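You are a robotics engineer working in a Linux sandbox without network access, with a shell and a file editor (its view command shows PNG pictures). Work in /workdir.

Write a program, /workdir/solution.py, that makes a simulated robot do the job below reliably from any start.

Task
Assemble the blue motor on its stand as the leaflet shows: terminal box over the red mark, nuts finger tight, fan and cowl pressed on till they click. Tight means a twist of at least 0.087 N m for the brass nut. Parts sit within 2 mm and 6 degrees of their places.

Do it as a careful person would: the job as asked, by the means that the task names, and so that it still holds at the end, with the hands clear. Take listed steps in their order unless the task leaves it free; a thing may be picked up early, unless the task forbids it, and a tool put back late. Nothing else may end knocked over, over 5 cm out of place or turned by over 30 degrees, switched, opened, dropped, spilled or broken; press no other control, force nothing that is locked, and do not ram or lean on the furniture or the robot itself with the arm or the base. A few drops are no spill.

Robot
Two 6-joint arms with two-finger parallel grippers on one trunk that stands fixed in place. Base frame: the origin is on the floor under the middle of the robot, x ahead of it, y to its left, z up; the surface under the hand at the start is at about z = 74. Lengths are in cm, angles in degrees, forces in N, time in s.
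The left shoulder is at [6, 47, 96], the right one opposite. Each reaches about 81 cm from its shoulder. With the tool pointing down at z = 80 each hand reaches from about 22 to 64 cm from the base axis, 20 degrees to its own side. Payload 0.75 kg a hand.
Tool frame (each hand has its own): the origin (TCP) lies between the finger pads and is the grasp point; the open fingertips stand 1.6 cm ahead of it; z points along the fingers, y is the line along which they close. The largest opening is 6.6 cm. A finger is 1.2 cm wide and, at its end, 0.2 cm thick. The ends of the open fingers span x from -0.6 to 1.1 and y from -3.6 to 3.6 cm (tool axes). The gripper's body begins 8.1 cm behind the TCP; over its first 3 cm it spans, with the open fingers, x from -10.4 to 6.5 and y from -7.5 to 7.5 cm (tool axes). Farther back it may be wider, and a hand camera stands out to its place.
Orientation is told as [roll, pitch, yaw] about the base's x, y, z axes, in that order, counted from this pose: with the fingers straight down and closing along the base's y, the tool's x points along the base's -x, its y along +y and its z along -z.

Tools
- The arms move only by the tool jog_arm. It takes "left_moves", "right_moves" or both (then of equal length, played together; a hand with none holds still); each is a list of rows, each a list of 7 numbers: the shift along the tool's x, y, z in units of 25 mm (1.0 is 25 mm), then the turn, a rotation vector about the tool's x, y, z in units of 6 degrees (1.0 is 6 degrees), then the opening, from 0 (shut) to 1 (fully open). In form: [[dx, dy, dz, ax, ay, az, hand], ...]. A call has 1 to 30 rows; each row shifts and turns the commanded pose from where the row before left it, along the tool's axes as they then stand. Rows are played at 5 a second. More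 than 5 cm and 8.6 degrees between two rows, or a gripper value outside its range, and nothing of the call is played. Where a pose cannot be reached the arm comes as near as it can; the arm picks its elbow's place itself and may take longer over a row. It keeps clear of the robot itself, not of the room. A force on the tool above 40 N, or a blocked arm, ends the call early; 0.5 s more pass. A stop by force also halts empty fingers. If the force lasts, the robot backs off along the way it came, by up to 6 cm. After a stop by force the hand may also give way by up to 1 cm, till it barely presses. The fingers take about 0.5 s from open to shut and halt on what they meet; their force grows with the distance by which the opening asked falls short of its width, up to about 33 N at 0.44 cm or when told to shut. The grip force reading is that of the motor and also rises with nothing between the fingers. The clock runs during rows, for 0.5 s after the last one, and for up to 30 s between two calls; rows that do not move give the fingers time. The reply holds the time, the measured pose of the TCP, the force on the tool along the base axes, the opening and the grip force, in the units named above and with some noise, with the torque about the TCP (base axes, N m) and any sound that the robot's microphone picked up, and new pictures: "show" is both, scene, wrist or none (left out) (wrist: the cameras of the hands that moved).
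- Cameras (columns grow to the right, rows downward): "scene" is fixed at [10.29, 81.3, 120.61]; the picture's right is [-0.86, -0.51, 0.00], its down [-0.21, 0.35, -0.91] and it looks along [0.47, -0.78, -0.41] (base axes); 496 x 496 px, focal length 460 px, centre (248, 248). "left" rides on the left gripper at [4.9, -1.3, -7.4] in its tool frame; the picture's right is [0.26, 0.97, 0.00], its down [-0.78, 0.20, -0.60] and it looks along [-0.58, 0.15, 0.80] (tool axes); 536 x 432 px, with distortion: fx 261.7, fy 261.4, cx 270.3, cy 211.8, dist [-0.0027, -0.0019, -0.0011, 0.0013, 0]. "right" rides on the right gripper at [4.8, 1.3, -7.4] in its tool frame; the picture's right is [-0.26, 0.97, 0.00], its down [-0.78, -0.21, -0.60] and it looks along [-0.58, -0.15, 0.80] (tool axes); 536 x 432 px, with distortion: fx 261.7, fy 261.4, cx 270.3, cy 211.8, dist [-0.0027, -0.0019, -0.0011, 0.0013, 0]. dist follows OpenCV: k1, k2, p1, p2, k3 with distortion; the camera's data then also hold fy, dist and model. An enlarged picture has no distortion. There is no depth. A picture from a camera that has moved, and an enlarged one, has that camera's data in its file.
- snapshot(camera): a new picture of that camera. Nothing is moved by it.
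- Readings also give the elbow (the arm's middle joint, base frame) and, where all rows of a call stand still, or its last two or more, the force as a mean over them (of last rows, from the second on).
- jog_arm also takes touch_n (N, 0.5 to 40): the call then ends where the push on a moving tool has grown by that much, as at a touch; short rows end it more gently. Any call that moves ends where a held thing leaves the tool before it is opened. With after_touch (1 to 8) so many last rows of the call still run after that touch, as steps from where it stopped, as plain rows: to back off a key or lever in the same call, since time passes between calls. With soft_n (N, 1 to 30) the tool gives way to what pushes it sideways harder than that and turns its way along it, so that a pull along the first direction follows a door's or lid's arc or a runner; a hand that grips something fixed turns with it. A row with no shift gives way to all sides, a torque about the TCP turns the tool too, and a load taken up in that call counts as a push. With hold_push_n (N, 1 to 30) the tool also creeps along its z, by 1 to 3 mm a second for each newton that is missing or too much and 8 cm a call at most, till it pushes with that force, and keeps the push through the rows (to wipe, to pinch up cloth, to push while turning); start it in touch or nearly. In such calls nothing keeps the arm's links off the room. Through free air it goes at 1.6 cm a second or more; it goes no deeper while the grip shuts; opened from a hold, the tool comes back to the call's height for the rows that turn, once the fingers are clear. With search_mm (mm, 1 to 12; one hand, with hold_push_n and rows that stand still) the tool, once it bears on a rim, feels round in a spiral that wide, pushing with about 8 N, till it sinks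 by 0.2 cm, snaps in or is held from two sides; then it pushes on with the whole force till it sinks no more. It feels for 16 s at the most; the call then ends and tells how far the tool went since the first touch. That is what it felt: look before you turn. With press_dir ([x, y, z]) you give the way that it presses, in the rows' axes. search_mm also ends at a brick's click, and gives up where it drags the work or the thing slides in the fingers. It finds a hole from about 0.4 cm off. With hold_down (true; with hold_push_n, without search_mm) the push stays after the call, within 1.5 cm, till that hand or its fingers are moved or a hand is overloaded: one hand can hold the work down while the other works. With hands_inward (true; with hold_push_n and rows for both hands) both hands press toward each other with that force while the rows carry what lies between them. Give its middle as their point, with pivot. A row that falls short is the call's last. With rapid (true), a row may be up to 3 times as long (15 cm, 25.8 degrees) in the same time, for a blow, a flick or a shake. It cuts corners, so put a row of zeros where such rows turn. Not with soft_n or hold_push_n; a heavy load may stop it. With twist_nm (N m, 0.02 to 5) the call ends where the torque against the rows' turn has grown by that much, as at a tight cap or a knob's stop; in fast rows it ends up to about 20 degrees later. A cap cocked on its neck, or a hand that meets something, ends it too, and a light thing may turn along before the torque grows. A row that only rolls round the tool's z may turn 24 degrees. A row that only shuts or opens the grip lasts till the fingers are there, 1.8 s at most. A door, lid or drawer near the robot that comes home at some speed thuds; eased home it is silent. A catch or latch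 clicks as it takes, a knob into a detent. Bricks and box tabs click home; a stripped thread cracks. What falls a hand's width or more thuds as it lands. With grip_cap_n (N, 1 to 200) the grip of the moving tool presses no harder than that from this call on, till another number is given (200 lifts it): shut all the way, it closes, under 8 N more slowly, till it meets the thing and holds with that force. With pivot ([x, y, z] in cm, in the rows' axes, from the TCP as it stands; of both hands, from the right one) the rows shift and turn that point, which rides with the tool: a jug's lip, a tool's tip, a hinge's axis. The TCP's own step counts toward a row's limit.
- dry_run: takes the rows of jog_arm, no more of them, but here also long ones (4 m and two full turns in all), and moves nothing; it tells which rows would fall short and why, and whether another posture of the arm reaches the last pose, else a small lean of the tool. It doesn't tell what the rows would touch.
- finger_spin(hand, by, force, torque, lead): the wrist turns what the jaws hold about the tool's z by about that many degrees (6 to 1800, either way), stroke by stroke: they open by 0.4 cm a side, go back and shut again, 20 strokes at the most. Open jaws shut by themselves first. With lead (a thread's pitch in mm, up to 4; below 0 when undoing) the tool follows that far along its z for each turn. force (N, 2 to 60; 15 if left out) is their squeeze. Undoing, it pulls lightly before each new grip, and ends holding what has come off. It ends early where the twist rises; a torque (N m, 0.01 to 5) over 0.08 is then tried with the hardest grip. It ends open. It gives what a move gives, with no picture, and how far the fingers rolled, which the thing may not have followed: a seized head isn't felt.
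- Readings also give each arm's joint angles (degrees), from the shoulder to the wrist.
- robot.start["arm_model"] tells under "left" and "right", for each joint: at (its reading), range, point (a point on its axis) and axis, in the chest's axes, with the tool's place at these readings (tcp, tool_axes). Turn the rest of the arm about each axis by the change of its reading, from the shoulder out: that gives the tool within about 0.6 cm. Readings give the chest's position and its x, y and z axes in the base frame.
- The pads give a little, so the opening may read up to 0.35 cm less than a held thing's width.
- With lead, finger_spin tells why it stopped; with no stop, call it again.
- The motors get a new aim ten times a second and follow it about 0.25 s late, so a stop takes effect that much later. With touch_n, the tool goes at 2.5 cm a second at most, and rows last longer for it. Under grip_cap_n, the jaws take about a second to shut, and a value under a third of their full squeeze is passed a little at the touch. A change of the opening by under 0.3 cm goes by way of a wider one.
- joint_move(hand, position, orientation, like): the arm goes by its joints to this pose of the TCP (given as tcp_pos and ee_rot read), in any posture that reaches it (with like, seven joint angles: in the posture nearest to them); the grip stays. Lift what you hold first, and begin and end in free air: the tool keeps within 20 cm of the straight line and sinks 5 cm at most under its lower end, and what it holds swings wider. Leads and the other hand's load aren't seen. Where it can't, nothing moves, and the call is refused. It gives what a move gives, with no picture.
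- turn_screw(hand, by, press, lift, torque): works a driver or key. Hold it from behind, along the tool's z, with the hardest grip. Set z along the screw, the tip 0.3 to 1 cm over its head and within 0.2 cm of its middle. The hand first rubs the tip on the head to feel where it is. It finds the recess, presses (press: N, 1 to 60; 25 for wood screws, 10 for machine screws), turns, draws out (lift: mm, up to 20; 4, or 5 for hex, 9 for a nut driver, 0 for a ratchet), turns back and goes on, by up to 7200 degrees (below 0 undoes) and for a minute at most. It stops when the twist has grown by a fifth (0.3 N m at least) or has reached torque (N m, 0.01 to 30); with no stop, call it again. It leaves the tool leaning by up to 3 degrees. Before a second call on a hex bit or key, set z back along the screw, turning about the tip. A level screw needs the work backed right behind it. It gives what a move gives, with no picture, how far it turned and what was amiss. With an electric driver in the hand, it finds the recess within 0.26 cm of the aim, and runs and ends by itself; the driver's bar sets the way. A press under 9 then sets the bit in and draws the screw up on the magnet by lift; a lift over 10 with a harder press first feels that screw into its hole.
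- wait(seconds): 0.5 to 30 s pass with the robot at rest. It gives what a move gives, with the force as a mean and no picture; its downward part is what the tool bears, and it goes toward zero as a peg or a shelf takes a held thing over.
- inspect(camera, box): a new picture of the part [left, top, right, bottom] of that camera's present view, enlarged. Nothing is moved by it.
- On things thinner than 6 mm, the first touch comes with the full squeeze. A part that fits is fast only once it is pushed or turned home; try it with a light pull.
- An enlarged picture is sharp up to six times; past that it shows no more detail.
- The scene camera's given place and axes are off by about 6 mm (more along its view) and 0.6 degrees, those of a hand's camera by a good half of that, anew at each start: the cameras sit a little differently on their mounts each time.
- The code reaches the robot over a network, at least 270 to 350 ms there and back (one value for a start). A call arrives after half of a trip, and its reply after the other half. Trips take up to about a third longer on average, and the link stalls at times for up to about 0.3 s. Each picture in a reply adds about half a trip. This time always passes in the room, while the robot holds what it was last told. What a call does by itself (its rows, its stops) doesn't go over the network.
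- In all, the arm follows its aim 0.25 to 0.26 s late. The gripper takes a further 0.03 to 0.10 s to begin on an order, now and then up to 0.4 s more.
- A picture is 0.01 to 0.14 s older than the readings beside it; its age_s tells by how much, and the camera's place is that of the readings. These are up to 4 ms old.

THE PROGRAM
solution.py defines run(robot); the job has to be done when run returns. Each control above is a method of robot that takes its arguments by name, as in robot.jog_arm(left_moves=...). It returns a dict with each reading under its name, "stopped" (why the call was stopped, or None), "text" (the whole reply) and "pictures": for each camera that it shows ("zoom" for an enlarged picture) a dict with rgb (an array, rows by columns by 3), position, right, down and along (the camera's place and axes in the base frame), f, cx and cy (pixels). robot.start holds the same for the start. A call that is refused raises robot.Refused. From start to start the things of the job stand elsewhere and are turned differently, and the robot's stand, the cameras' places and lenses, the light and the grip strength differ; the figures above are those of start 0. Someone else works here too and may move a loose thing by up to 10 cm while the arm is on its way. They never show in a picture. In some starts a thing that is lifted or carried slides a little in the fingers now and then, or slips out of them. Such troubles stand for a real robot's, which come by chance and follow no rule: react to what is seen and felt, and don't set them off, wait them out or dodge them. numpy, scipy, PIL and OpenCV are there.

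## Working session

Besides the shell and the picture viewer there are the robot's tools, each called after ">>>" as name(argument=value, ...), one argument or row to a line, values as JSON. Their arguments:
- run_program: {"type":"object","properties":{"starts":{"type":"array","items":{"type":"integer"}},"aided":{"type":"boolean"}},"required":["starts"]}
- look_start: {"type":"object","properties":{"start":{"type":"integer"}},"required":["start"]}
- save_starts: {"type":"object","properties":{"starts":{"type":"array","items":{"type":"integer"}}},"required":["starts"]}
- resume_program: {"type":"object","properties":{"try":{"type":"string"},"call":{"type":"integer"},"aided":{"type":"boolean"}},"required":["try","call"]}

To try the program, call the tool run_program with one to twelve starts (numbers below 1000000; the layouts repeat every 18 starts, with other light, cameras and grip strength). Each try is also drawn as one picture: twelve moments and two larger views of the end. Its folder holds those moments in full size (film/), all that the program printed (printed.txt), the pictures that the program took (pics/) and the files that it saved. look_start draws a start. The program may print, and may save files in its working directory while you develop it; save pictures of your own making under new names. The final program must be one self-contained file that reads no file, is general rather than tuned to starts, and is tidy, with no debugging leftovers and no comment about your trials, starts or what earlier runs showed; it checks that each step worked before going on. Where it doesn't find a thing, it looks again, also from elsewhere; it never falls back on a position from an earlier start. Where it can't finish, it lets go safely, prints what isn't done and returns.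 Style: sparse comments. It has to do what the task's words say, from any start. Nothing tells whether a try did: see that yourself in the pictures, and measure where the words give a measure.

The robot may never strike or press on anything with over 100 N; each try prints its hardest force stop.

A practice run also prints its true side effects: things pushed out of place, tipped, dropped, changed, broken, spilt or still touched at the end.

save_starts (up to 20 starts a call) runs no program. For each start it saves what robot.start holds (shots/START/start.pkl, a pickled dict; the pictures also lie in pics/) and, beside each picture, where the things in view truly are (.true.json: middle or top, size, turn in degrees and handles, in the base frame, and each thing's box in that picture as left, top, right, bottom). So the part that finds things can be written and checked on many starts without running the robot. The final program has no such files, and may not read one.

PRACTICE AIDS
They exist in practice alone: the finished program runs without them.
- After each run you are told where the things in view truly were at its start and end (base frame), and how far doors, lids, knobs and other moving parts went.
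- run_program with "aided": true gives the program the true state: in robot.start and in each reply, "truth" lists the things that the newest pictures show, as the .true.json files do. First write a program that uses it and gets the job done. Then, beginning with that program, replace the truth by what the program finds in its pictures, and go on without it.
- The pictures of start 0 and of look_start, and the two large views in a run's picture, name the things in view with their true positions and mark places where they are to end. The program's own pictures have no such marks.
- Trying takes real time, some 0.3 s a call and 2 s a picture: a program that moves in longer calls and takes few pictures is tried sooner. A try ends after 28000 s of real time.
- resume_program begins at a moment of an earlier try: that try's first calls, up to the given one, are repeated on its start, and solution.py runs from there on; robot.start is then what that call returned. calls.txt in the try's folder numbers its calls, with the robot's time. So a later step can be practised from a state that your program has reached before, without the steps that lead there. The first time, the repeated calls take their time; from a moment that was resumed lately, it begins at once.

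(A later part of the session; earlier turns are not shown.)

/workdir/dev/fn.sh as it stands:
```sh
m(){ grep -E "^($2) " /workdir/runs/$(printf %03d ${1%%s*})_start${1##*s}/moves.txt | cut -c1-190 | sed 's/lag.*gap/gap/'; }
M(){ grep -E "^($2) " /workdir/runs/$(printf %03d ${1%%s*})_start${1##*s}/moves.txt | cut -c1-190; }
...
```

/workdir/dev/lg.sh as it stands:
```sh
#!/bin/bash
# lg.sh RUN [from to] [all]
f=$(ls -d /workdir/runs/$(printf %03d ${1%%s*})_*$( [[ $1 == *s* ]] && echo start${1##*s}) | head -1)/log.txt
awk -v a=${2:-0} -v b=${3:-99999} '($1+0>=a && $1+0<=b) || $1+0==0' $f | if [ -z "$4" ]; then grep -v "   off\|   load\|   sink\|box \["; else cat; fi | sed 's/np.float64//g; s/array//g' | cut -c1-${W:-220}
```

```bash
cd /workdir && cat src/h_plan.py
```

```text
# ---------------------------------------------------------------- choosing a grasp

ALL_ROUND = range(0, 360, 15)
LEANS = (0, 4, 8, 12, 16, 20, 25, 30, 35, 40, 45)


class Grip:
    """A place to pinch a part: its middle, its width, how low the fingertips may go, and how far they open round it."""

    def __init__(self, point, width, floor, depth=0.25, yaws=ALL_ROUND, leans=LEANS, tilt=(0, 0, 0), ahead=0.0,
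                 slack=0.9, loose=0.6, cost=0.0, force=200):
        self.point, self.cost, self.force = np.array(point, float), cost, force
        self.width, self.gap, self.loose = width, width + slack, width + loose
        grasps = []
        for lean, yaw in ((lean, yaw) for lean in leans for yaw in yaws):
            R = rot(tilt) @ attitude(yaw, lean)
            pad = np.array([0.3 + (0.3 * (depth < 0.5) + ahead) * math.sin(math.radians(lean)), 0, 1.58 - depth])
            T = frame(self.point - R @ pad, R)
            short = floor - carry(T, FINGER_POINTS[:6])[:, 2].min()
            grasps.append(shifted(T, UP * (short if ahead else max(0, short))))
        self.grasps = np.array(grasps)


def stator_grip(side, outer, floor, roll, leans, cost=0.0):
    """One finger goes into the bore, the other outside; the hand rolls outward so that the stator cannot tip."""
    floor -= 0.0087 * roll * (outer - 2.1)
    return Grip(rot_z(side) @ [outer / 2 + 0.95, 0, floor + 0.25], outer - 1.95, floor, 0.25, (side + 90, side - 90), leans,
                rot_z(side) @ [0, roll, 0], ahead=0.9, slack=1.2, loose=0.9, cost=cost)


GRIPS = {SPACER: [Grip((0, 0, 0.25), 2.5, 0.05, 0.15, loose=1.5)],
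         BEARING: [Grip((0, 0, 0.62), 2.6, 0.37, 0.22, loose=1.4)],
         ROTOR: [Grip((0, 0, 11.2), 1.0, 10.3, 0.9, slack=1.6),
                 Grip((0, 0, 9.25), 1.4, 8.65, 0.5, leans=range(30, 70, 5), slack=2, cost=0.5),
                 Grip((0, 0, 7.3), 4.0, 6.0, 0.6, leans=range(50, 70, 5), slack=1.4, cost=3),
                 Grip((0, 0, 6.55), 4.0, 0, 0.35, range(0, 360, 8), range(70, 140, 10), slack=1.1, cost=2)],
         STATOR: [stator_grip(0, 6.1, 4.2, 8, (18, 24, 30)), stator_grip(0, 6.1, 4.2, 8, (36, 42), 9)],
         SHIELD: [Grip((0, 0, 1.5), 3.6, 1.0, 0.45)],
         WASHER: [Grip((0, 0, 0.1), 1.36, -0.45, force=7),
                  Grip((0, 0, 0.1), 1.36, 0, 0.1, leans=LEANS[:8], ahead=0.6, cost=2, force=7),
                  Grip((0, 0, 0.1), 1.36, 0, 0.1, leans=LEANS[8:], ahead=0.6, cost=6, force=7)],
         NUT: [Grip((0, 0, 0.7), 1.2, 0.25, 0.4, range(30, 360, 60)),
               Grip((0, 0, 0.6), 1.39, 0.1, 0.25, range(0, 360, 60), range(40, 65, 5), cost=3)],
         FAN: [Grip((0, 0, 1.7), 1.8, 1.3, 0.35)],
         COWL: [Grip((0, 0, 3.65), 3.0, 3.25, 0.35)],
         CAPACITOR: [Grip((0, 0, 4.7), 2.5, 4.1, 0.5), Grip((0, 0, 4.3), 2.5, 3.5, 0.5, leans=range(45, 70, 5), cost=1)]}
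SLIDING_GRIPS = [*GRIPS[STATOR], stator_grip(0, 6.1, 4.2, 8, (36, 42), 0.5), stator_grip(0, 6.1, 3.7, 3, (0,)),
                 stator_grip(90, 4.6, 2.8, 2, (0,), 0.7),
                 *[stator_grip(side, 4.1, 4.1, 5, (0, 24, 42), 1.5) for side in (165, 195, 255, 285)]]


def upright_cylinders(kind, T):
    """Cylinders that cover a part at T."""
    rows = []
    for x, y, radius, z0, z1 in kind.bulk:
        if abs(T[2, 2]) > 0.95:
            a, b = carry(T, [(x, y, z0), (x, y, z1)])
            rows.append((*(a + b)[:2] / 2, radius, min(a[2], b[2]), max(a[2], b[2])))
        else:
            for c in carry(T, [(x, y, z) for z in np.linspace(z0, z1, int((z1 - z0) / radius) + 3)[1:-1]]):
                rows.append((*c[:2], radius, c[2] - radius, c[2] + radius))
    return np.array(rows)


def finger_points(gap):
    one = FINGER_POINTS + [0, gap / 2, 0]
    return np.r_[one, one * [1, -1, 1]]


def distance_to_body(T, points):
    """How near the gripper's body at T, or at each of a stack of poses, comes to the points."""
    local = ((points - T[..., None, :3, 3]) @ T[..., :3, :3])[..., None, :]
    out = np.maximum(np.maximum(BODY[:, 0] - local, local - BODY[:, 1]), 0)
    return np.linalg.norm(out, axis=-1).min((-1, -2), initial=9)


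class Room:
    """What stands near a spot. With some give, the hand may come a little nearer to it than is planned for."""

    def __init__(self, world, spot, without, give=0.0):
        self.give = give
        things = [t for t in [world.stand] + world.things if t is not without and t.anchor not in world.hands]
        solids = np.concatenate([upright_cylinders(t.kind, world.pose(t)) for t in things] +
                                [np.array(world.trays + [(0, 0, 500, 0, BENCH)]) - [0, 0, 0, 0, 0.3]])
        cloud = np.concatenate([carry(world.pose(t), t.kind.cloud) for t in things])
        self.solids = solids[np.hypot(*(solids[:, :2] - spot[:2]).T) - solids[:, 2] < 15]
        self.cloud = cloud[(np.hypot(*(cloud[:, :2] - spot[:2]).T) < 22) & (cloud[:, 2] > BENCH + 2)]

    def round(self, points):
        return distance_to_cylinders(points, self.solids).min()

    def tightness(self, T, gap):
        """A cost for the hand's being close to things at T; infinite if it meets one."""
        body = min(distance_to_body(T, self.cloud), carry(T, BODY_CORNERS)[:, 2].min() - TRAY_TOP)
        if body < 0.4 - self.give or (fingers := self.round(carry(T, finger_points(gap)))) < 0.05 - self.give:
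            return math.inf
        return 4 * max(0, 0.6 - fingers) + 20 * max(0, 0.1 - fingers) + max(0, 1.5 - body)


def strain(hand, T, rise, weight, give=0.0):
    """A cost for the arm's posture as it comes straight down to T; infinite if it cannot."""
    top, longest, q = shifted(T, UP * rise), longest_stretch(weight), np.abs(hand.inverse(T))
    cost = (np.degrees(np.arccos(np.minimum(-T[..., 2, 2], 1))) / 12 + (q[..., 3] + q[..., 5]) / 70 +
            np.maximum(30 - q[..., 4], 0) / 10 + np.maximum(q[..., 5] - 135, 0) / 8 +
            np.maximum(hand.stretch(top) + 1.8 - longest, 0) / 4)
    longest += 3.5 * give
    return np.where((T[..., 2, 2] < -0.45) & hand.reaches(top, longest) & hand.reaches(T, longest), cost, math.inf)


class Seat:
    """Where a part is to go. It first meets its guides `entry` higher and is let go `drop` higher."""

    def __init__(self, kind, z, entry, drop=0.0, at=(0, 0), anchor='stand', turn=0, lie=np.eye(4)):
        self.kind, self.point, self.entry, self.drop, self.anchor = kind, np.array([*at, z], float), entry, drop, anchor
        self.turns = range(turn, turn + 360, 360 if lie[2, 2] < 1 else kind.period if kind in (STATOR, SHIELD) else 15)
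        self.lie = lie

    def let_go(self, grasp):
        """The drop, or more where the fingertips would land on the rim of the bearing's pocket."""
        return max(self.drop, RIM - self.point[2] - carry(grasp, FINGER_POINTS[:6])[:, 2].min())


Plan = namedtuple('Plan', 'cost hand grip grasp seat', defaults=[math.inf] + [None] * 4)


class Planner(Finder):
    """Chooses hands, grasps and places on the bench at which a part changes hands."""

    def seat_pose(self, seat, turn=None, height=0.0):
        turn = seat.turns[0] if turn is None else turn
        return self.anchor(seat.anchor) @ frame(seat.point + UP * height, rot_z(turn)) @ seat.lie

    def best_turn(self, hand, seat, grasp, gap, room):
        """The cost of setting a part into its seat when it is held like this, and its turn there."""
        poses = np.array([self.seat_pose(seat, turn, seat.let_go(grasp) + 0.3) for turn in seat.turns]) @ grasp
        costs = strain(hand, poses, seat.entry - seat.drop + 1.5, seat.kind.weight, room.give)
        if seat.kind is NUT and seat.anchor == 'stand':
            costs += np.clip(3 * (np.roll(hand.stretch(poses), 4) - 58.6), 0, 5)  # it is turned on from there
        best = (math.inf, None)
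        for i in np.argsort(costs):
            if costs[i] < best[0]:
                sight = carry(poses[i], np.linspace(TIP, hand.eye()[:3, 3], 12)[2:])
                cost = costs[i] + room.tightness(poses[i], gap) + (8 if seat.kind is CAPACITOR else 2) * (room.round(sight) < 0.3)
                best = (cost, seat.turns[i]) if cost < best[0] else best
        return best

    def grasps(self, kind, pose):
        """The ways to reach a part that lies at pose, the easiest first."""
        found = []
        for hand, grip in ((hand, grip) for hand in self.hands.values() for grip in GRIPS[kind]):
            tools = pose @ grip.grasps
            costs = grip.cost + strain(hand, tools, 2.5, kind.weight)
            costs += (np.maximum(hand.moment(tools, kind.weight) - STRENGTH, 0) / 2) ** 2
            costs += 2 * np.maximum(sum((tools[:, :3, :3] * R).sum((1, 2)) > 2.8 for R in self.tried) - 1, 0)
            found += [Plan(cost, hand, grip, grasp) for grasp, cost in zip(grip.grasps, costs) if cost < math.inf]
        return sorted(found, key=lambda plan: plan.cost)

    def direct(self, thing, pose, seat, limit=math.inf, grasps=None):
        """The best way to take a thing from pose to a seat in one go."""
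        here, there = Room(self, pose[:3, 3], thing), Room(self, self.seat_pose(seat)[:3, 3], thing)
        best, known = Plan(), {}
        for cost, hand, grip, grasp, _ in self.grasps(thing.kind, pose) if grasps is None else grasps:
            limit = min(limit, best.cost)
            if cost >= limit:
                break
            key = (hand, grip, *(seat.lie @ grasp)[2].round(2), round(heading(seat.lie @ grasp[:, 1])) % seat.turns.step)
            if key not in known:
                known[key] = self.best_turn(hand, seat, grasp, grip.loose - 0.2, there)[0]
            cost += known[key]
            if cost < limit:
                cost += here.tightness(pose @ grasp, grip.gap)
                if cost < limit:
                    best = Plan(cost, hand, grip, grasp, seat)
        return best

    def stops(self, thing, avoid=(), lying=False):
        """Roomy places on the bench, first those that both arms reach; for each, its seats and their costs."""
        (low, high), kind, stand = self.bench, thing.kind, self.pose(self.stand)[:3, 3]
        grid = np.array([(x, y, BENCH + 0.5) for x in np.arange(low[0] + min(kind.radius, 4) + 1.5, high[0], 1.5)
                         for y in np.arange(stand[1] - 38, min(high[1], 24), 1.5)])
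        solids = np.r_[self.solids([self.stand] + [t for t in self.things if t is not thing]),
                       np.reshape([*self.trays, *avoid], (-1, 5))]
        room = distance_to_cylinders(grid, solids).min(1) - kind.bulk[:2, 2].max()
        far = np.max([np.hypot(*(grid[:, :2] - hand.shoulder[:2]).T) for hand in self.hands.values()], axis=0)
        spots = []
        for i in np.argsort(np.maximum(far - 56, 0) / 4 + np.maximum(5 - room, 0) / 2 + np.maximum(30 - grid[:, 0], 0) / 10):
            if room[i] > 1 and all(norm(grid[i] - spot) > 2.5 for spot in spots):
                spots.append(grid[i])
                seats = [Seat(kind, min(kind.levels), 0.3, 0, grid[i, :2], 'bench', turn)
                         for turn in range(0, kind.period if kind in (STATOR, SHIELD) else 1, 15)]
                if lying:
                    R = rot_z(-heading(self.pose(thing)[:, 2])) @ self.pose(thing)[:3, :3]
                    lie = frame([-kind.height / 2, 0, 0], rot_y(90 - angle_between(R[:, 2], UP)) @ R)
                    seats = [Seat(kind, BENCH + kind.lying, 0.3, 0, grid[i, :2], 'bench', turn, lie) for turn in range(90, 271, 30)]
                clear = [distance_to_cylinders(carry(self.seat_pose(seat), kind.cloud), solids).min() for seat in seats]
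                yield [(seat, max(0, 2 - gap)) for seat, gap in zip(seats, clear) if gap > 0.7]

    def plan(self, thing, seat):
        """The next leg of a thing's way to its seat: there, or to a place where it can be gripped anew."""
        pose, kind = self.pose(thing), thing.kind
        grasps = self.grasps(kind, pose)
        best = self.direct(thing, pose, seat, grasps=grasps)
        lying = kind is ROTOR and pose[2, 2] < 0.5
        relay = 5 if lying else kind.relay
        for n, stops in enumerate(self.stops(thing, lying=lying)):
            if best.cost < relay + 1 or (n > 7 and best.hand):
                break
            for stop, extra in stops:
                first = self.direct(thing, pose, stop, best.cost - relay - extra, grasps)
                if first.hand:
                    cost = relay + extra + first.cost
                    cost += self.direct(thing, self.seat_pose(stop), seat, best.cost - cost).cost
                    if cost < best.cost:
                        best = first._replace(cost=cost)
        if not best.hand:
            thing.match = 0  # others of its kind go first
            raise Trouble(f'the {kind.name} cannot be reached', 3)
        return best

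    def aside(self, thing, path):
        """How a thing is taken out of the stator's path."""
        for stops in self.stops(thing, np.concatenate([upright_cylinders(STATOR, T) for T in path]) + [0, 0, 2.2, -2, 0]):
            plans = [self.direct(thing, self.pose(thing), stop) for stop, _ in stops]
            if any(plan.hand for plan in plans):
                return min(plans, key=lambda plan: plan.cost)
        raise Trouble(f'there is no room for the {thing.kind.name}')

    def nearest_stop(self, hand):
        """A place at which the load can be set down as it is held."""
        lying = hand.load.kind is ROTOR and self.pose(hand.load)[2, 2] < 0.5
        for stop, _ in (pair for stops in self.stops(hand.load, lying=lying) for pair in stops):
            if self.best_turn(hand, stop, inv(hand.load.local), hand.gap, Room(self, stop.point, hand.load))[0] < math.inf:
                return stop
        raise Trouble(f'there is no room for the {hand.load.kind.name}')

    def solids(self, things):
        return np.concatenate([upright_cylinders(t.kind, self.pose(t)) for t in things] + [np.zeros((0, 5))])

    def can_haul(self, hand, thing, grasp, pose, goal):
        """Whether a heavy thing gets from pose to goal, clear of all else, with what the shoulder can lift."""
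        load = Thing(thing.kind, hand.name, inv(grasp))
        try:
            up, onward = route(hand, pose @ grasp, goal @ grasp, load)
        except Trouble:
            return False
        poses = np.array(hand.spared([pose @ grasp] + up + onward, load))
        solids = self.solids([self.stand] + [t for t in self.things if t is not thing and t.kind.span > 2])
        clear = [distance_to_cylinders(carry(T @ load.local, thing.kind.cloud), solids).min() for T in poses[:len(up)]]
        lifts = hand.inverse(poses)[:, 1]
        return (min(clear) > min(1.5, clear[0] - 0.1) and hand.reaches(poses, longest_stretch(thing.kind.weight) + 0.6).all()
                and norm(poses[-1] - onward[-1]) < 0.01 and (hand.lifts(poses[-1], load) or lifts.min() < lifts[-1] - 1.5))

    def sliding_plan(self, thing, seat):
        """How the stator is slid along the bench to where one arm can lift it onto its seat.

        Returns the legs as (plan, poses) and the light things that lie in its way.
        """
        start, (low, _), stand = self.pose(thing), self.bench, self.pose(self.stand)[:3, 3]
        first = np.minimum(np.ceil((low + [5.5, 7] - start[:2, 3]) / 2), 0).astype(int)
        last = np.maximum((stand[:2] + [5, 14] - start[:2, 3]) // 2, 0).astype(int)
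        size = (*(last - first + 1), 24)
        cells = np.array([nudged(start, np.r_[2 * (first + (i, j)), 0, 0, 0, 15 * k]) for i, j, k in np.ndindex(size)])
        cells, home, reserve = cells.reshape(*size, 4, 4), (*map(int, -first), 0), np.ones(size)
        reserve[home] = 0

        def clearance(solids):
            return np.min([(np.linalg.norm((cells @ [x, y, 0, 1])[..., None, :2] - solids[:, :2], axis=-1) -
                            solids[:, 2] - radius).min(-1) for x, y, radius, _, _ in thing.kind.bulk], axis=0)

        light = {t: clearance(self.solids([t])) for t in self.things if t.kind in (SHIELD, COWL, CAPACITOR, FAN)}
        fixed = clearance(np.r_[self.solids([self.stand] + [t for t in self.things if t is not thing and t not in light]),
                                np.reshape(self.trays, (-1, 5))])
        toll = np.where(fixed < min(1, fixed[home]), math.inf, 0.1 + 0.1 * np.maximum(2.5 - fixed, 0))
        for clear in light.values():
            toll += 0.5 * (clear < min(1.2, clear[home])) + 0.05 * np.clip(2.5 - clear, 0, 2)
        tall = np.concatenate([carry(self.pose(t), t.kind.cloud) for t in self.motor()])
        tall = tall[tall[:, 2] > DECK + 3][::5]

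        holds, there = [], Room(self, stand, thing)
        for hand, grip in ((hand, grip) for hand in self.hands.values() for grip in SLIDING_GRIPS):
            for grasp in grip.grasps:
                tools = cells @ grasp
                cost = strain(hand, tools, 3, 0.3) + toll
                near = (cost < math.inf) & (np.linalg.norm(tools[..., :2, 3] - stand[:2], axis=-1) < 21)
                cost[near] += np.where(distance_to_body(tools[near], tall) < 1.5, math.inf, 0)
                lift, goal = np.full(size, math.inf), None
                if grip in GRIPS[STATOR]:
                    seating, turn = self.best_turn(hand, seat, grasp, grip.width + 0.2, there)
                    goal = self.seat_pose(seat, turn, seat.entry + 2.3)
                    seating += max(hand.moment(goal @ grasp, STATOR.weight) - STRENGTH - 15, 0) / 2
                    easy = hand.lifts(tools, Thing(STATOR, hand.name, inv(grasp)), 2 * reserve)
                    high = hand.inverse(tools)[..., 1] < hand.inverse(goal @ grasp)[1] - 2 - 1.5 * reserve
                    lift = np.where(easy | high, cost + grip.cost + seating + 0.7 * ~easy + np.maximum(4 - fixed, 0) / 4,
                                    math.inf)
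                holds.append((Plan(grip.cost, hand, grip, grasp, seat), cost, lift, goal))

        moves = [(i, j, 0, math.hypot(i, j)) for i in (-1, 0, 1) for j in (-1, 0, 1) if i or j] + [(0, 0, 1, 1), (0, 0, -1, 1)]
        queue, came = [(0.0, ('rest', 0, home), None)], {}
        while queue:
            spent, state, before = heapq.heappop(queue)
            if state in came:
                continue
            came[state] = before
            mode, n, cell = state
            if mode == 'lift':
                plan, _, _, goal = holds[n]
                if self.can_haul(plan.hand, thing, plan.grasp, cells[cell], goal):
                    break
                continue
            if mode == 'rest':
                ways = [(extra, (kind, m, cell)) for m, (plan, cost, lift, _) in enumerate(holds)
                        for extra, kind in ((2 + plan.cost + cost[cell] / 2, 'slide'), (lift[cell], 'lift'))]
            else:
                ways = [(0, ('rest', 0, cell))]
                for i, j, k, length in moves:
                    to = (cell[0] + i, cell[1] + j, (cell[2] + k) % 24)
                    if 0 <= to[0] < size[0] and 0 <= to[1] < size[1]:
                        ways.append((length * (toll[to] + 0.01 * holds[n][1][to]), ('slide', n, to)))
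            for extra, after in ways:
                if extra < math.inf and after not in came:
                    heapq.heappush(queue, (spent + float(extra), after, state))
        else:
            raise Trouble('the stator cannot be brought within reach', 3)
        legs, passed = [], []
        while state:
            mode, n, cell = state
            if mode != 'rest':
                passed.insert(0, cell)
            elif passed:
                legs, passed = [(plan, passed)] + legs, []
            plan, state = holds[n][0], came[state]
        in_way = [t for t, clear in light.items()
                  if any(clear[cell] < min(1.2, clear[home]) for _, passed in legs for cell in passed)]
        return [(plan, [cells[cell] for cell in passed]) for plan, passed in legs], in_way
```

```bash
cd /workdir && . dev/fn.sh && L 57s209 60 420 | cut -c1-150 | head -120
```

```text
62 FOUND nut [32.86 30.62 75.  ] 0.95
63 FOUND nut [34.24 35.22 75.  ] 0.91
64 FOUND washer [41.85 32.96 75.9 ] 0.88
65 FOUND washer [40.49 28.37 75.9 ] 0.87
66 FOUND washer [43.21 37.53 75.9 ] 0.89
68 FOUND nut [36.95 44.38 75.  ] 0.93
69 FOUND nut [35.59 39.8  75.  ] 0.92
70 FOUND washer [44.57 42.11 75.9 ] 0.88
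72 edge 0.30 22.80
72 lacking []
73 plan spacer ring 1.73 left 0.00 [0. 0. 0.]
82 gap 2.43 for 2.50
84 taken [-0.12  0.   -0.11  1.48  1.89 -0.02] [ 1.3 -0.8 -4.2]
84 bring 2.15 150
87   ! jog_arm stopped in row 19 (left hand): the held thing left the tool; the commanded pose is now the measured one
88 TROUBLE the spacer ring has slipped
127 TROUBLE the spacer ring was not found
129 SITS spacer ring 0 0.00 0.60 0.00
131 SITS spacer ring 0 0.29 0.04 0.51
134   ! jog_arm right hand out of reach, approached as far as the arm can: row 19 (row 19: the arm is stretched; short by 0.5 cm a
136   ! jog_arm right hand out of reach, approached as far as the arm can: row 5 (row 5: the arm is stretched; short by 0.5 cm and
138   ! jog_arm right hand out of reach, approached as far as the arm can: row 5 (row 5: the arm is stretched; short by 0.6 cm and
139   ! jog_arm right hand out of reach, approached as far as the arm can: row 2 (row 2: the arm is stretched; short by 0.7 cm and
141   ! jog_arm right hand out of reach, approached as far as the arm can: row 3 (row 3: the arm is stretched; short by 0.6 cm and
143   ! jog_arm right hand out of reach, approached as far as the arm can: row 2 (row 2: the arm is stretched; short by 0.4 cm and
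145 SITS spacer ring 0 0.33 0.60 0.12
148 SITS spacer ring 0 0.31 0.04 0.51
151   ! jog_arm right hand out of reach, approached as far as the arm can: row 19 (row 19: the arm is stretched; short by 0.4 cm a
153   ! jog_arm right hand out of reach, approached as far as the arm can: row 5 (row 5: the arm is stretched; short by 0.5 cm and
155   ! jog_arm right hand out of reach, approached as far as the arm can: row 4 (row 4: the arm is stretched; short by 0.5 cm and
156   ! jog_arm right hand out of reach, approached as far as the arm can: row 2 (row 2: the arm is stretched; short by 0.7 cm and
158   ! jog_arm right hand out of reach, approached as far as the arm can: row 3 (row 3: the arm is stretched; short by 0.7 cm and
160   ! jog_arm right hand out of reach, approached as far as the arm can: row 3 (row 3: the arm is stretched; short by 0.6 cm and
162 SITS spacer ring 0 0.00 0.60 0.00
165 SITS spacer ring 0 0.30 0.04 0.51
195 plan bearing 1.02 left 0.00 [0.  0.  0.4]
203 gap 2.43 for 2.60
204   ! jog_arm stopped in row 7 (left hand): the held thing left the tool; the commanded pose is now the measured one
205 TROUBLE the bearing has slipped
210 FOUND bearing [37.17 30.61 75.01] 0.87
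210 plan bearing 1.04 left 0.00 [0.  0.  0.4]
218 gap 2.43 for 2.60
220 taken [-0.16  0.01 -0.04  0.02 -0.86  0.31] [ 2.9 -1.  -4.6]
220 bring 1.19 165
271 down [-0.04 -0.19  0.67] 0.22
273 down [-0.19 -0.14  0.46] 0.22
275 down [-0.16 -0.19  0.46] 0.22
280 down [-0.05 -0.37  0.45] 0.22
281 bring 1.24 165
331 down [ 0.   -0.26  0.81] 0.22
333 down [-0.03 -0.5   0.49] 0.22
335 down [-0.1  -0.45  0.48] 0.22
339 down [-0.12 -0.46  0.49] 0.22
340 bring 1.62 165
374 down [-0.14 -0.17  0.48] 0.31
378 SITS bearing 0 0.96 0.98 0.93
379 plan rotor 0.44 left 0.00 [ 0.   0.  -3.4]
390 gap 0.95 for 1.00
392 taken [-0.12 -0.   -0.07  0.1  -0.18 -1.14] [ 2.1  0.6 -8.1]
392 bring 0.36 165
412 down [ 0.13 -0.09 -0.34] 0.00
416 SITS rotor 0 0.60 0.68 0.98
417 legs [('right', ([34.65,  4.53]), 175), ('left', ([34.65,  4.53]), 175)] ['end shield']
417 plan end shield 0.17 right 0.00 [ 32.89 -17.32  74.13]
```

```bash
cd /workdir && cat src/b_parts.py && cat dev/fn.sh && cat dev/tr.sh
```

```text
# ---------------------------------------------------------------- the parts

DECK = BENCH + 4.1
TRAY_TOP = BENCH + 1.0
RIM = 0.87
RODS = [(3.677 * x, 3.677 * y) for x, y in ((1, 1), (-1, -1), (1, -1), (-1, 1))]
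CUP = (0, 5.85)
END_FOR_END = frame(UP * 13.03, rot_y(180))


def stand_shape():
    """Origin in the middle of the base plate's top; x points to the red mark."""
    s = Shape(0.3).box(-7, 7, -7, 7, -4.1, -0.7, (0.2, 0.3, 0.5))
    s.box(-5.52, 5.52, -5.52, 5.52, -0.7, -0.22, (0, 0, 0.3))
    s.box(-4.7, 4.7, -4.7, 4.7, -0.3, -0.02, (0, 0, 1)).box(3.9, 4.72, -1.4, 1.4, 0, 0.02, (0, 0, 1))
    s.turned([(3.6, 0), (3.6, 0.22), (3.52, 0.3, 0), (3.35, 0.3), (3.35, 0)], weight=0.5)
    s.turned([(1.71, 0), (1.71, 0.86), (1.42, 0.87, 0), (1.35, 0.81), (1.33, 0, 0), (0.6, 0), (0, 0)])
    for x, y in RODS:
        s.turned([(0.273, 0), (0.273, 7.95, 0), (0.2, 8.025), (0, 8.025)], (x, y))
        s.turned([(0.36, -0.7, 0), (0.36, -0.63), (0, -0.63)], (6.2 * np.sign(x), 6.2 * np.sign(y)))
    return s.paint('red', 0.1, 0.06, (4.3, 0.7)).paint('red', 0.1, 0.06, (4.3, -0.7)).paint('grey', 2.6, 0.05)


def rod_ends_shape():
    s = Shape(0.04)
    for at in RODS:
        s.turned([(0.273, 7.2, 0), (0.273, 7.95, 0.3), (0.2, 8.025, 0.5), (0, 8.025)], at, 1.5)
    return s


def stator_shape():
    """x points to the terminal box, y to the capacitor's cup."""
    s = Shape(0.25).turned([(4.0, 0, 0.3), (4.0, 6.6), (3.64, 6.57), (3.64, 4.6, 0), (3.46, 4.6, 0), (3.46, 5.53, 0.3),
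                            (3.16, 5.84, 0.5), (2.52, 5.84, 0.5), (2.22, 5.53, 0.5), (2.2, 4.7, 0), (2.1, 4.7, 0),
                            (2.1, 1.0, 0)])
    for at in RODS:
        for z in (0, 5.7):
            s.turned([(0.74, z, 0.5), (0.74, z + 0.89), (0.43, z + 0.9, 0.5), (0.365, z + 0.83), (0.36, z, 0)], at, 1.5)
    s.turned([(1.5, 1.2, 0), (1.5, 3.48), (1.31, 3.46), (1.31, 1.4, 0), (0, 1.4)], CUP)
    s.box(3.8, 6.1, -1.96, 1.96, 1.7, 5.35, (0, 0.2, 0.2))
    return s.paint('blue', 3.82, 6.65).paint('blue', 4.05, 6.1).paint('brown', 2.8, 5.9)


def shield_shape():
    s = Shape(0.25).turned([(3.6, 0, 0), (3.6, 0.22, 0), (4.24, 0.22, 0.5), (4.25, 0.775), (3.89, 0.84, 0.3),
                            (3.91, 1.11, 0.3), (3.64, 1.17, 0.6), (3.65, 0.8, 0.5), (1.82, 0.83), (1.75, 1.97),
                            (0.61, 1.98, 2), (0.57, 1.0, 0)])
    for at in RODS:
        s.turned([(0.745, 0.25, 0.5), (0.73, 0.785), (0.44, 0.82), (0.37, 0.74, 0.5), (0.37, 0.22, 0)], at, 1.5)
    return s.paint('grey', 2.9, 0.87).paint('grey', 1.3, 2.05)


def cowl_shape():
    slots = [(r, 3.1, 0.4) for r in (3.43, 3.1, 2.79, 2.46, 2.14, 1.82)]
    s = Shape(0.25).turned([(4.2, 0.05), (4.2, 3.1), *slots, (1.49, 3.1), (1.49, 4.1), (0, 4.1)])
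    return s.paint('blue', 3.8, 3.15).paint('blue', 0.9, 4.15)


def fan_shape():
    s = Shape(0.15).turned([(3.4, 0, 0.5), (3.4, 0.15), (0.9, 0.15, 0), (0.9, 2.07, 1.5), (0.48, 2.1), (0.41, 2.02),
                            (0.41, 0, 0)])
    return s.paint('grey', 2.6, 0.2).paint('grey', 0.7, 2.15)


def rotor_shape():
    s = Shape(0.15).turned([(0, 0), (0.5, 0), (0.5, 4.65), (1.65, 4.65), (2.0, 5.1), (2.0, 7.96), (1.7, 8.37, 0.5),
                            (0.7, 8.38), (0.7, 9.68), (0.5, 9.7, 0.5), (0.5, 11.68), (0.4, 11.72, 0.5), (0.4, 13.46),
                            (0, 13.5)])
    return s.paint('dim', 2.05, 7.2).paint('dim', 2.05, 6.0).paint('pale', 1.3, 8.45)


def capacitor_shape():
    s = Shape(0.15).turned([(0, 0), (1.25, 0), (1.25, 3.58), (1.25, 4.39), (1.25, 5.05), (1.05, 5.21), (0, 5.21)])
    return s.paint('dark', 0.6, 5.26).paint('dark', 1.3, 4.0).paint('pale', 1.3, 2.2)


def bearing_shape():
    s = Shape(0.1).turned([(0.5, 0, 0.5), (1.3, 0, 0.5), (1.3, 0.79), (1.08, 0.81, 1.5), (0.71, 0.81), (0.51, 0.78),
                           (0.5, 0, 0)])
    return s.paint('red', 0.9, 0.85)


def spacer_shape():
    s = Shape(0.1).turned([(0.72, 0, 0), (1.25, 0), (1.25, 0.4), (0.8, 0.4), (0.72, 0, 0)])
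    return s.paint('brass', 1.02, 0.44)


def washer_shape():
    s = Shape(0.08).turned([(0.68, 0.025, 0.3), (0.68, 0.175, 0.5), (0.655, 0.2), (0.345, 0.2), (0.32, 0.175, 0),
                            (0.32, 0.025, 0.4)])
    return s.paint('grey', 0.53, 0.24)


def lug_hole_shape():
    """What a washer hides."""
    return Shape(0.08).turned([(0.72, -0.1, 0), (0.72, -0.02, 0), (0.44, 0), (0.36, -0.09, 0)])


def nut_shape():
    """The flats face x."""
    corners = [rot_z(30 + 60 * i)[:2, 0] * 0.693 for i in range(6)]
    s = Shape(0.07).prism(corners, 0, 1.1, (0.7, 0.7, 1)).turned([(0.4, 1.1, 0), (0.315, 1.1, 1.5), (0, 1.1)])
    return s.paint('brass', 0.47, 1.14)


def block_shape():
    s = Shape(0.3).box(-3.45, 3.45, -3.45, 3.45, 0.2, 5.35, (0.5, 0.3, 0.5)).box(-4.4, 4.4, -4.4, 4.4, 0, 0.2, (0, 0, 1))
    s.turned([(1, 5.35, 0), (0.58, 5.35, 3), (0, 5.35)])
    return s.paint('dark', 0.2, 5.4).paint('brown', 2.0, 5.4)


def fingertip_shape(side):
    """One finger's end in the tool's frame, with the jaws shut."""
    tip = np.array([(-0.17, -0.02, 1.58), (0.83, -0.02, 1.58), (0.83, 0.15, 1.58), (-0.17, 0.15, 1.58)]) * [1, side, 1]
    top = np.array([(-0.97, 0.2, -0.6), (1.25, 0.2, -0.6), (1.25, 1.15, -0.6), (-0.97, 1.15, -0.6)]) * [1, side, 1]
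    s = Shape(0.1).hull(np.r_[tip, top])
    for i in range(4):
        s.line(tip[i], top[i], np.sign(tip[i] - tip.mean(0)))
        s.line(tip[i], tip[i - 1], unit(tip[i] + tip[i - 1] - 2 * tip.mean(0)) + UP)
    return s


ROD_ENDS = rod_ends_shape()
FINGERTIPS = {side: fingertip_shape(side) for side in (-1, 1)}
# Sections of a finger: z, x from, x to, y from, y to.
FINGER = np.array([(1.58, -0.17, 0.83, 0, 0.17), (-0.6, -0.97, 1.25, 0.2, 1.15), (-3.2, -1.9, 1.85, 0.4, 2.0),
                   (-4.0, -2.2, 2.6, 0.45, 2.15), (-5.6, -2.4, 2.6, 0.45, 2.15), (-7.3, -1.9, 1.9, 0.45, 2.3)])
FINGER_POINTS = np.array([(x0 + (x1 - x0) * t, y, z) for a, b in zip(FINGER, FINGER[1:])
                          for z, x0, x1, y0, y1 in np.linspace(a, b, int((a[0] - b[0]) / 0.5), endpoint=False)
                          for t in np.linspace(0, 1, int(2.5 + (x1 - x0) / 0.8)) for y in (y0, y1)])
# Boxes round the gripper's body and cameras: least and greatest x, y, z.
BODY = np.array([[(-3.7, -7.6, -12), (3.7, 7.6, -7.3)], [(3.5, -2.3, -11), (6.6, 2.3, -6.2)],
                 [(-11.9, -2.5, -16), (-3, 2.5, -8.6)], [(-4, -4, -24), (4, 4, -12)]])
BODY_CORNERS = np.array([(box[i, 0], box[j, 1], box[k, 2]) for box in BODY for i, j, k in np.ndindex(2, 2, 2)])


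class Kind:
    """A sort of part. Its bulk is a list of upright cylinders: x, y, radius, z from, z to.

    It may stand at any of its levels, the usual one first, or lie with its axis `lying` above one.
    """

    def __init__(self, name, shape, bulk, period=0, levels=(BENCH,), lying=0.0, weight=0.0, least_match=0.57):
        self.name, self.shape, self.period, self.levels, self.lying = name, shape, period, levels, lying
        self.bulk, self.weight, self.least_match = np.array(bulk, float), weight, least_match
        self.radius = float(max(np.hypot(x, y) + r for x, y, r, _, _ in bulk))
        self.height = float(self.bulk[:, 4].max())
        self.span = math.hypot(self.radius, self.height / 2)
        self.relay = 2.5 if self.span > 2 and name != 'rotor' else 12
        self.cloud = np.concatenate([ring(r, z, int(5 + 4 * r)) + [x, y, 0] for x, y, r, z0, z1 in bulk
                                     for z in np.linspace(z0, z1, int(2 + (z1 - z0) / 2))])


SMALL_LEVELS = (TRAY_TOP, BENCH)
STAND = Kind('stand', stand_shape(), [(0, 0, 1.72, 0, 0.87), (0, 0, 7.3, -4, 0), *[(x, y, 0.28, 0, 8.05) for x, y in RODS],
                                      *[(1.25 * x, 1.25 * y, 3.2, -4, -0.5) for x, y in RODS]], 360, (DECK,))
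STATOR = Kind('stator', stator_shape(), [(0, 0, 4.15, 0, 6.6), (*CUP, 1.5, 1.2, 3.5), (5.1, 1, 1.15, 1.7, 5.35),
                                         (5.1, -1, 1.15, 1.7, 5.35), *[(x, y, 0.75, 0, 6.6) for x, y in RODS]], 360,
              weight=0.8)
SHIELD = Kind('end shield', shield_shape(), [(0, 0, 4.2, 0, 0.8), (0, 0, 3.88, 0, 1.1), (0, 0, 1.8, 0, 2.1),
                                             *[(x, y, 0.72, 0.2, 0.8) for x, y in RODS]], 90, (BENCH + 0.13,))
COWL = Kind('cowl', cowl_shape(), [(0, 0, 4.2, 0, 3.1), (0, 0, 1.5, 3.1, 4.1)], least_match=0.68)
FAN = Kind('fan', fan_shape(), [(0, 0, 3.4, 0, 1.15), (0, 0, 0.9, 0, 2.1)], least_match=0.68)
ROTOR = Kind('rotor', rotor_shape(), [(0, 0, 0.5, 0, 13.5), (0, 0, 2.0, 4.7, 8.35)], 0, (BENCH, BENCH + 0.7), 2.0, 0.35)
CAPACITOR = Kind('capacitor', capacitor_shape(), [(0, 0, 1.25, 0, 5.2)], lying=1.25, least_match=0.76)
BEARING = Kind('bearing', bearing_shape(), [(0, 0, 1.3, 0, 0.8)], 0, SMALL_LEVELS, least_match=0.66)
SPACER = Kind('spacer ring', spacer_shape(), [(0, 0, 1.25, 0, 0.4)], 0, (TRAY_TOP + 0.7, *SMALL_LEVELS), least_match=0.62)
WASHER = Kind('washer', washer_shape(), [(0, 0, 0.7, 0, 0.2)], 0, (TRAY_TOP + 0.9, *SMALL_LEVELS), least_match=0.74)
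NUT = Kind('nut', nut_shape(), [(0, 0, 0.69, 0, 1.1)], 60, SMALL_LEVELS, lying=0.6, least_match=0.74)
BLOCK = Kind('wooden block', block_shape(), [(0, 0, 5.8, 0, 0.2), *[(x / 2, y / 2, 2.3, 0, 5.35) for x, y in RODS]], 90,
             least_match=0.5)
NEEDED = {STATOR: 1, COWL: 1, SHIELD: 1, FAN: 1, ROTOR: 1, CAPACITOR: 1, BLOCK: 1, BEARING: 2, SPACER: 1, NUT: 4, WASHER: 4}


def spread(xy, z, tilt, turn):
    return np.diag(np.square([xy, xy, z, tilt, tilt, turn]))


class Thing:
    """A part and its pose, told relative to what carries it: 'bench', 'stand', 'left' or 'right'."""

    def __init__(self, kind, anchor, local, doubt=None, shape=None):
        self.kind, self.anchor, self.local, self.doubt = kind, anchor, local, doubt
        self.shape = shape or kind.shape
        self.match = self.seen = self.tint = 0.0
        self.sight = UP
m(){ grep -E "^($2) " /workdir/runs/$(printf %03d ${1%%s*})_start${1##*s}/moves.txt | cut -c1-190 | sed 's/lag.*gap/gap/'; }
M(){ grep -E "^($2) " /workdir/runs/$(printf %03d ${1%%s*})_start${1##*s}/moves.txt | cut -c1-190; }
l(){ W=170 /workdir/dev/lg.sh $1 $2 $3 all | grep -v "detect\|load 1\|fit \|CK\|stops so far: [0-9]*$\|the hardest at [0-9]* N$" | cut -c1-130; }
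L(){ W=170 /workdir/dev/lg.sh $1 $2 $3 | grep -v "detect\|fit \|CK\|stops so far: [0-9]*$\|the hardest at [0-9]* N$" | cut -c1-130; }
#!/bin/bash
# tr.sh RUN : troubles per start
for d in /workdir/runs/$(printf %03d $1)_*; do echo "== ${d##*_}: $(grep -h "TROUBLE\|heard\|left the\|Error" $d/log.txt | sed 's/TROUBLE //; s/  ! jog_arm //; s/the //g' | cut -c1-60 | awk '{n=$1; $1=""; if($0==p){c++}else{if(c>1)printf "(x%d)",c; printf " | %s%s",n,$0; c=1}; p=$0} END{if(c>1)printf "(x%d)",c}' | cut -c1-${W:-600})"; done
```

```bash
cd /workdir && ls runs/057_start209 runs/057_start209/film && cat runs/057_start209/printed.txt | tail -5 && . dev/fn.sh && M 57s209 "8[2-9]|9[0-9]|12[5-9]"; grep -n "" runs/057_start209/calls.txt | sed -n 84,100p | cut -c1-120
```

```text
runs/057_start209:
calls.txt
film
film.png
log.pkl
log.txt
moves.txt
pics
printed.txt
solution.py

runs/057_start209/film:
00_0s.png
01_55s.png
02_135s.png
03_220s.png
04_442s.png
05_678s.png
06_934s.png
07_1158s.png
08_1589s.png
09_1957s.png
10_2534s.png
11_2796s.png
Stopped: a nut is not tight. Not done: nut, nut, fan, cowl, capacitor
82 l rows 1 tcp [40.86 41.89 77.22] lag [-0.21 -0.21 -0.61  0.29 -0.19 -0.2 ] q [  8.  23. 120.   2.  38.  -6.] gap 2.43 F [-5.  0.  2.] M [-0.01 -0.12  0.03] 
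83 l rows 7 tcp [41.17 41.81 80.  ] lag [ 0.04 -1.46 -0.4   0.14 -0.23 -0.15] q [  8.  19. 119.   2.  43.  -6.] gap 2.43 F [ 1. -1. -4.] M [-0.04 -0.19  0.02] 
85 l rows 7 tcp [41.17 41.75 92.29] lag [-0.12 -1.44 -0.84  0.24  0.09 -0.19] q [  8.   5. 111.   2.  65.  -6.] gap 2.43 F [ 1.  0. -5.] M [ 0.04 -0.17 -0.02] 
89 l rows 1 tcp [49.55 13.1  82.82] lag [ 0.02 -1.2  -0.41  0.04 -0.59  0.  ] q [38. 47. 60.  0. 72. -6.] gap 4.00 F [ 1. -1. -2.] M [-0.17 -0.1   0.03] 
90 l rows 7 tcp [49.67 13.07 85.53] lag [ 0.08 -2.46  0.07  0.02 -0.81  0.03] q [38. 46. 58.  0. 76. -6.] gap 4.00 F [ 2. -1. -4.] M [-0.17 -0.11  0.02] 
91 l rows 5 tcp [49.75 13.16 92.83] lag [ 0.12 -2.31  0.27  0.11 -1.12 -0.37] q [38. 43. 48.  0. 88. -6.] gap 4.00 F [ 6. -5. -1.] M [-0.09 -0.07  0.02] 
93 l rows 16 tcp [33.99 36.46 92.34] lag [-0.29 -1.39  0.19  0.21 -0.31 -0.15] q [ 20.  -5. 123.   2.  63.   3.] gap 6.60 F [ 6. -3. -0.] M [ 0.12  0.13 -0.08] 
95 l rows 10 tcp [36.01 40.01 92.55] lag [-0.24 -0.16 -0.64  0.01 -0.08 -0.4 ] q [ 12.  -4. 121.   2.  63. -54.] gap 6.60 F [-4.  0. -1.] M [-0.08 -0.17  0.03] 
97 l rows 10 tcp [28.78 43.03 92.34] lag [-0.28 -1.09  0.09  0.1  -0.05 -0.13] q [  9. -18. 136.   2.  63.   4.] gap 6.60 F [ 5. -1. -0.] M [-0.01  0.08  0.01] 
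99 l rows 11 tcp [28.94 29.43 92.61] lag [ 0.21  0.15 -0.85 -0.08 -0.23  0.02] q [ 37.  -7. 125.   2.  63.   3.] gap 6.60 F [-3.  2.  0.] M [ 0.16  0.08 -0.01] 
126 r rows 12 tcp [ 56.45 -21.12  92.2 ] lag [-0.18 -0.47 -0.83 -0.06  0.14  0.06] q [27. 50. 38.  1. 94.  2.] gap 6.60 F [-13.  -8.  -3.] M [ 0.02 -0.19  0.03] 
84:84 147.0 s inspect
85:85 149.6 s jog_arm
86:86 150.7 s joint_move
87:87 155.4 s jog_arm
88:88 157.2 s wait
89:89 158.4 s jog_arm
90:90 160.7 s jog_arm
91:91 162.6 s jog_arm
92:92 163.7 s joint_move
93:93 167.8 s jog_arm
94:94 168.2 s snapshot
95:95 171.2 s jog_arm
96:96 171.6 s snapshot
97:97 174.7 s jog_arm
98:98 175.1 s snapshot
99:99 178.4 s jog_arm
100:100 178.8 s snapshot
```

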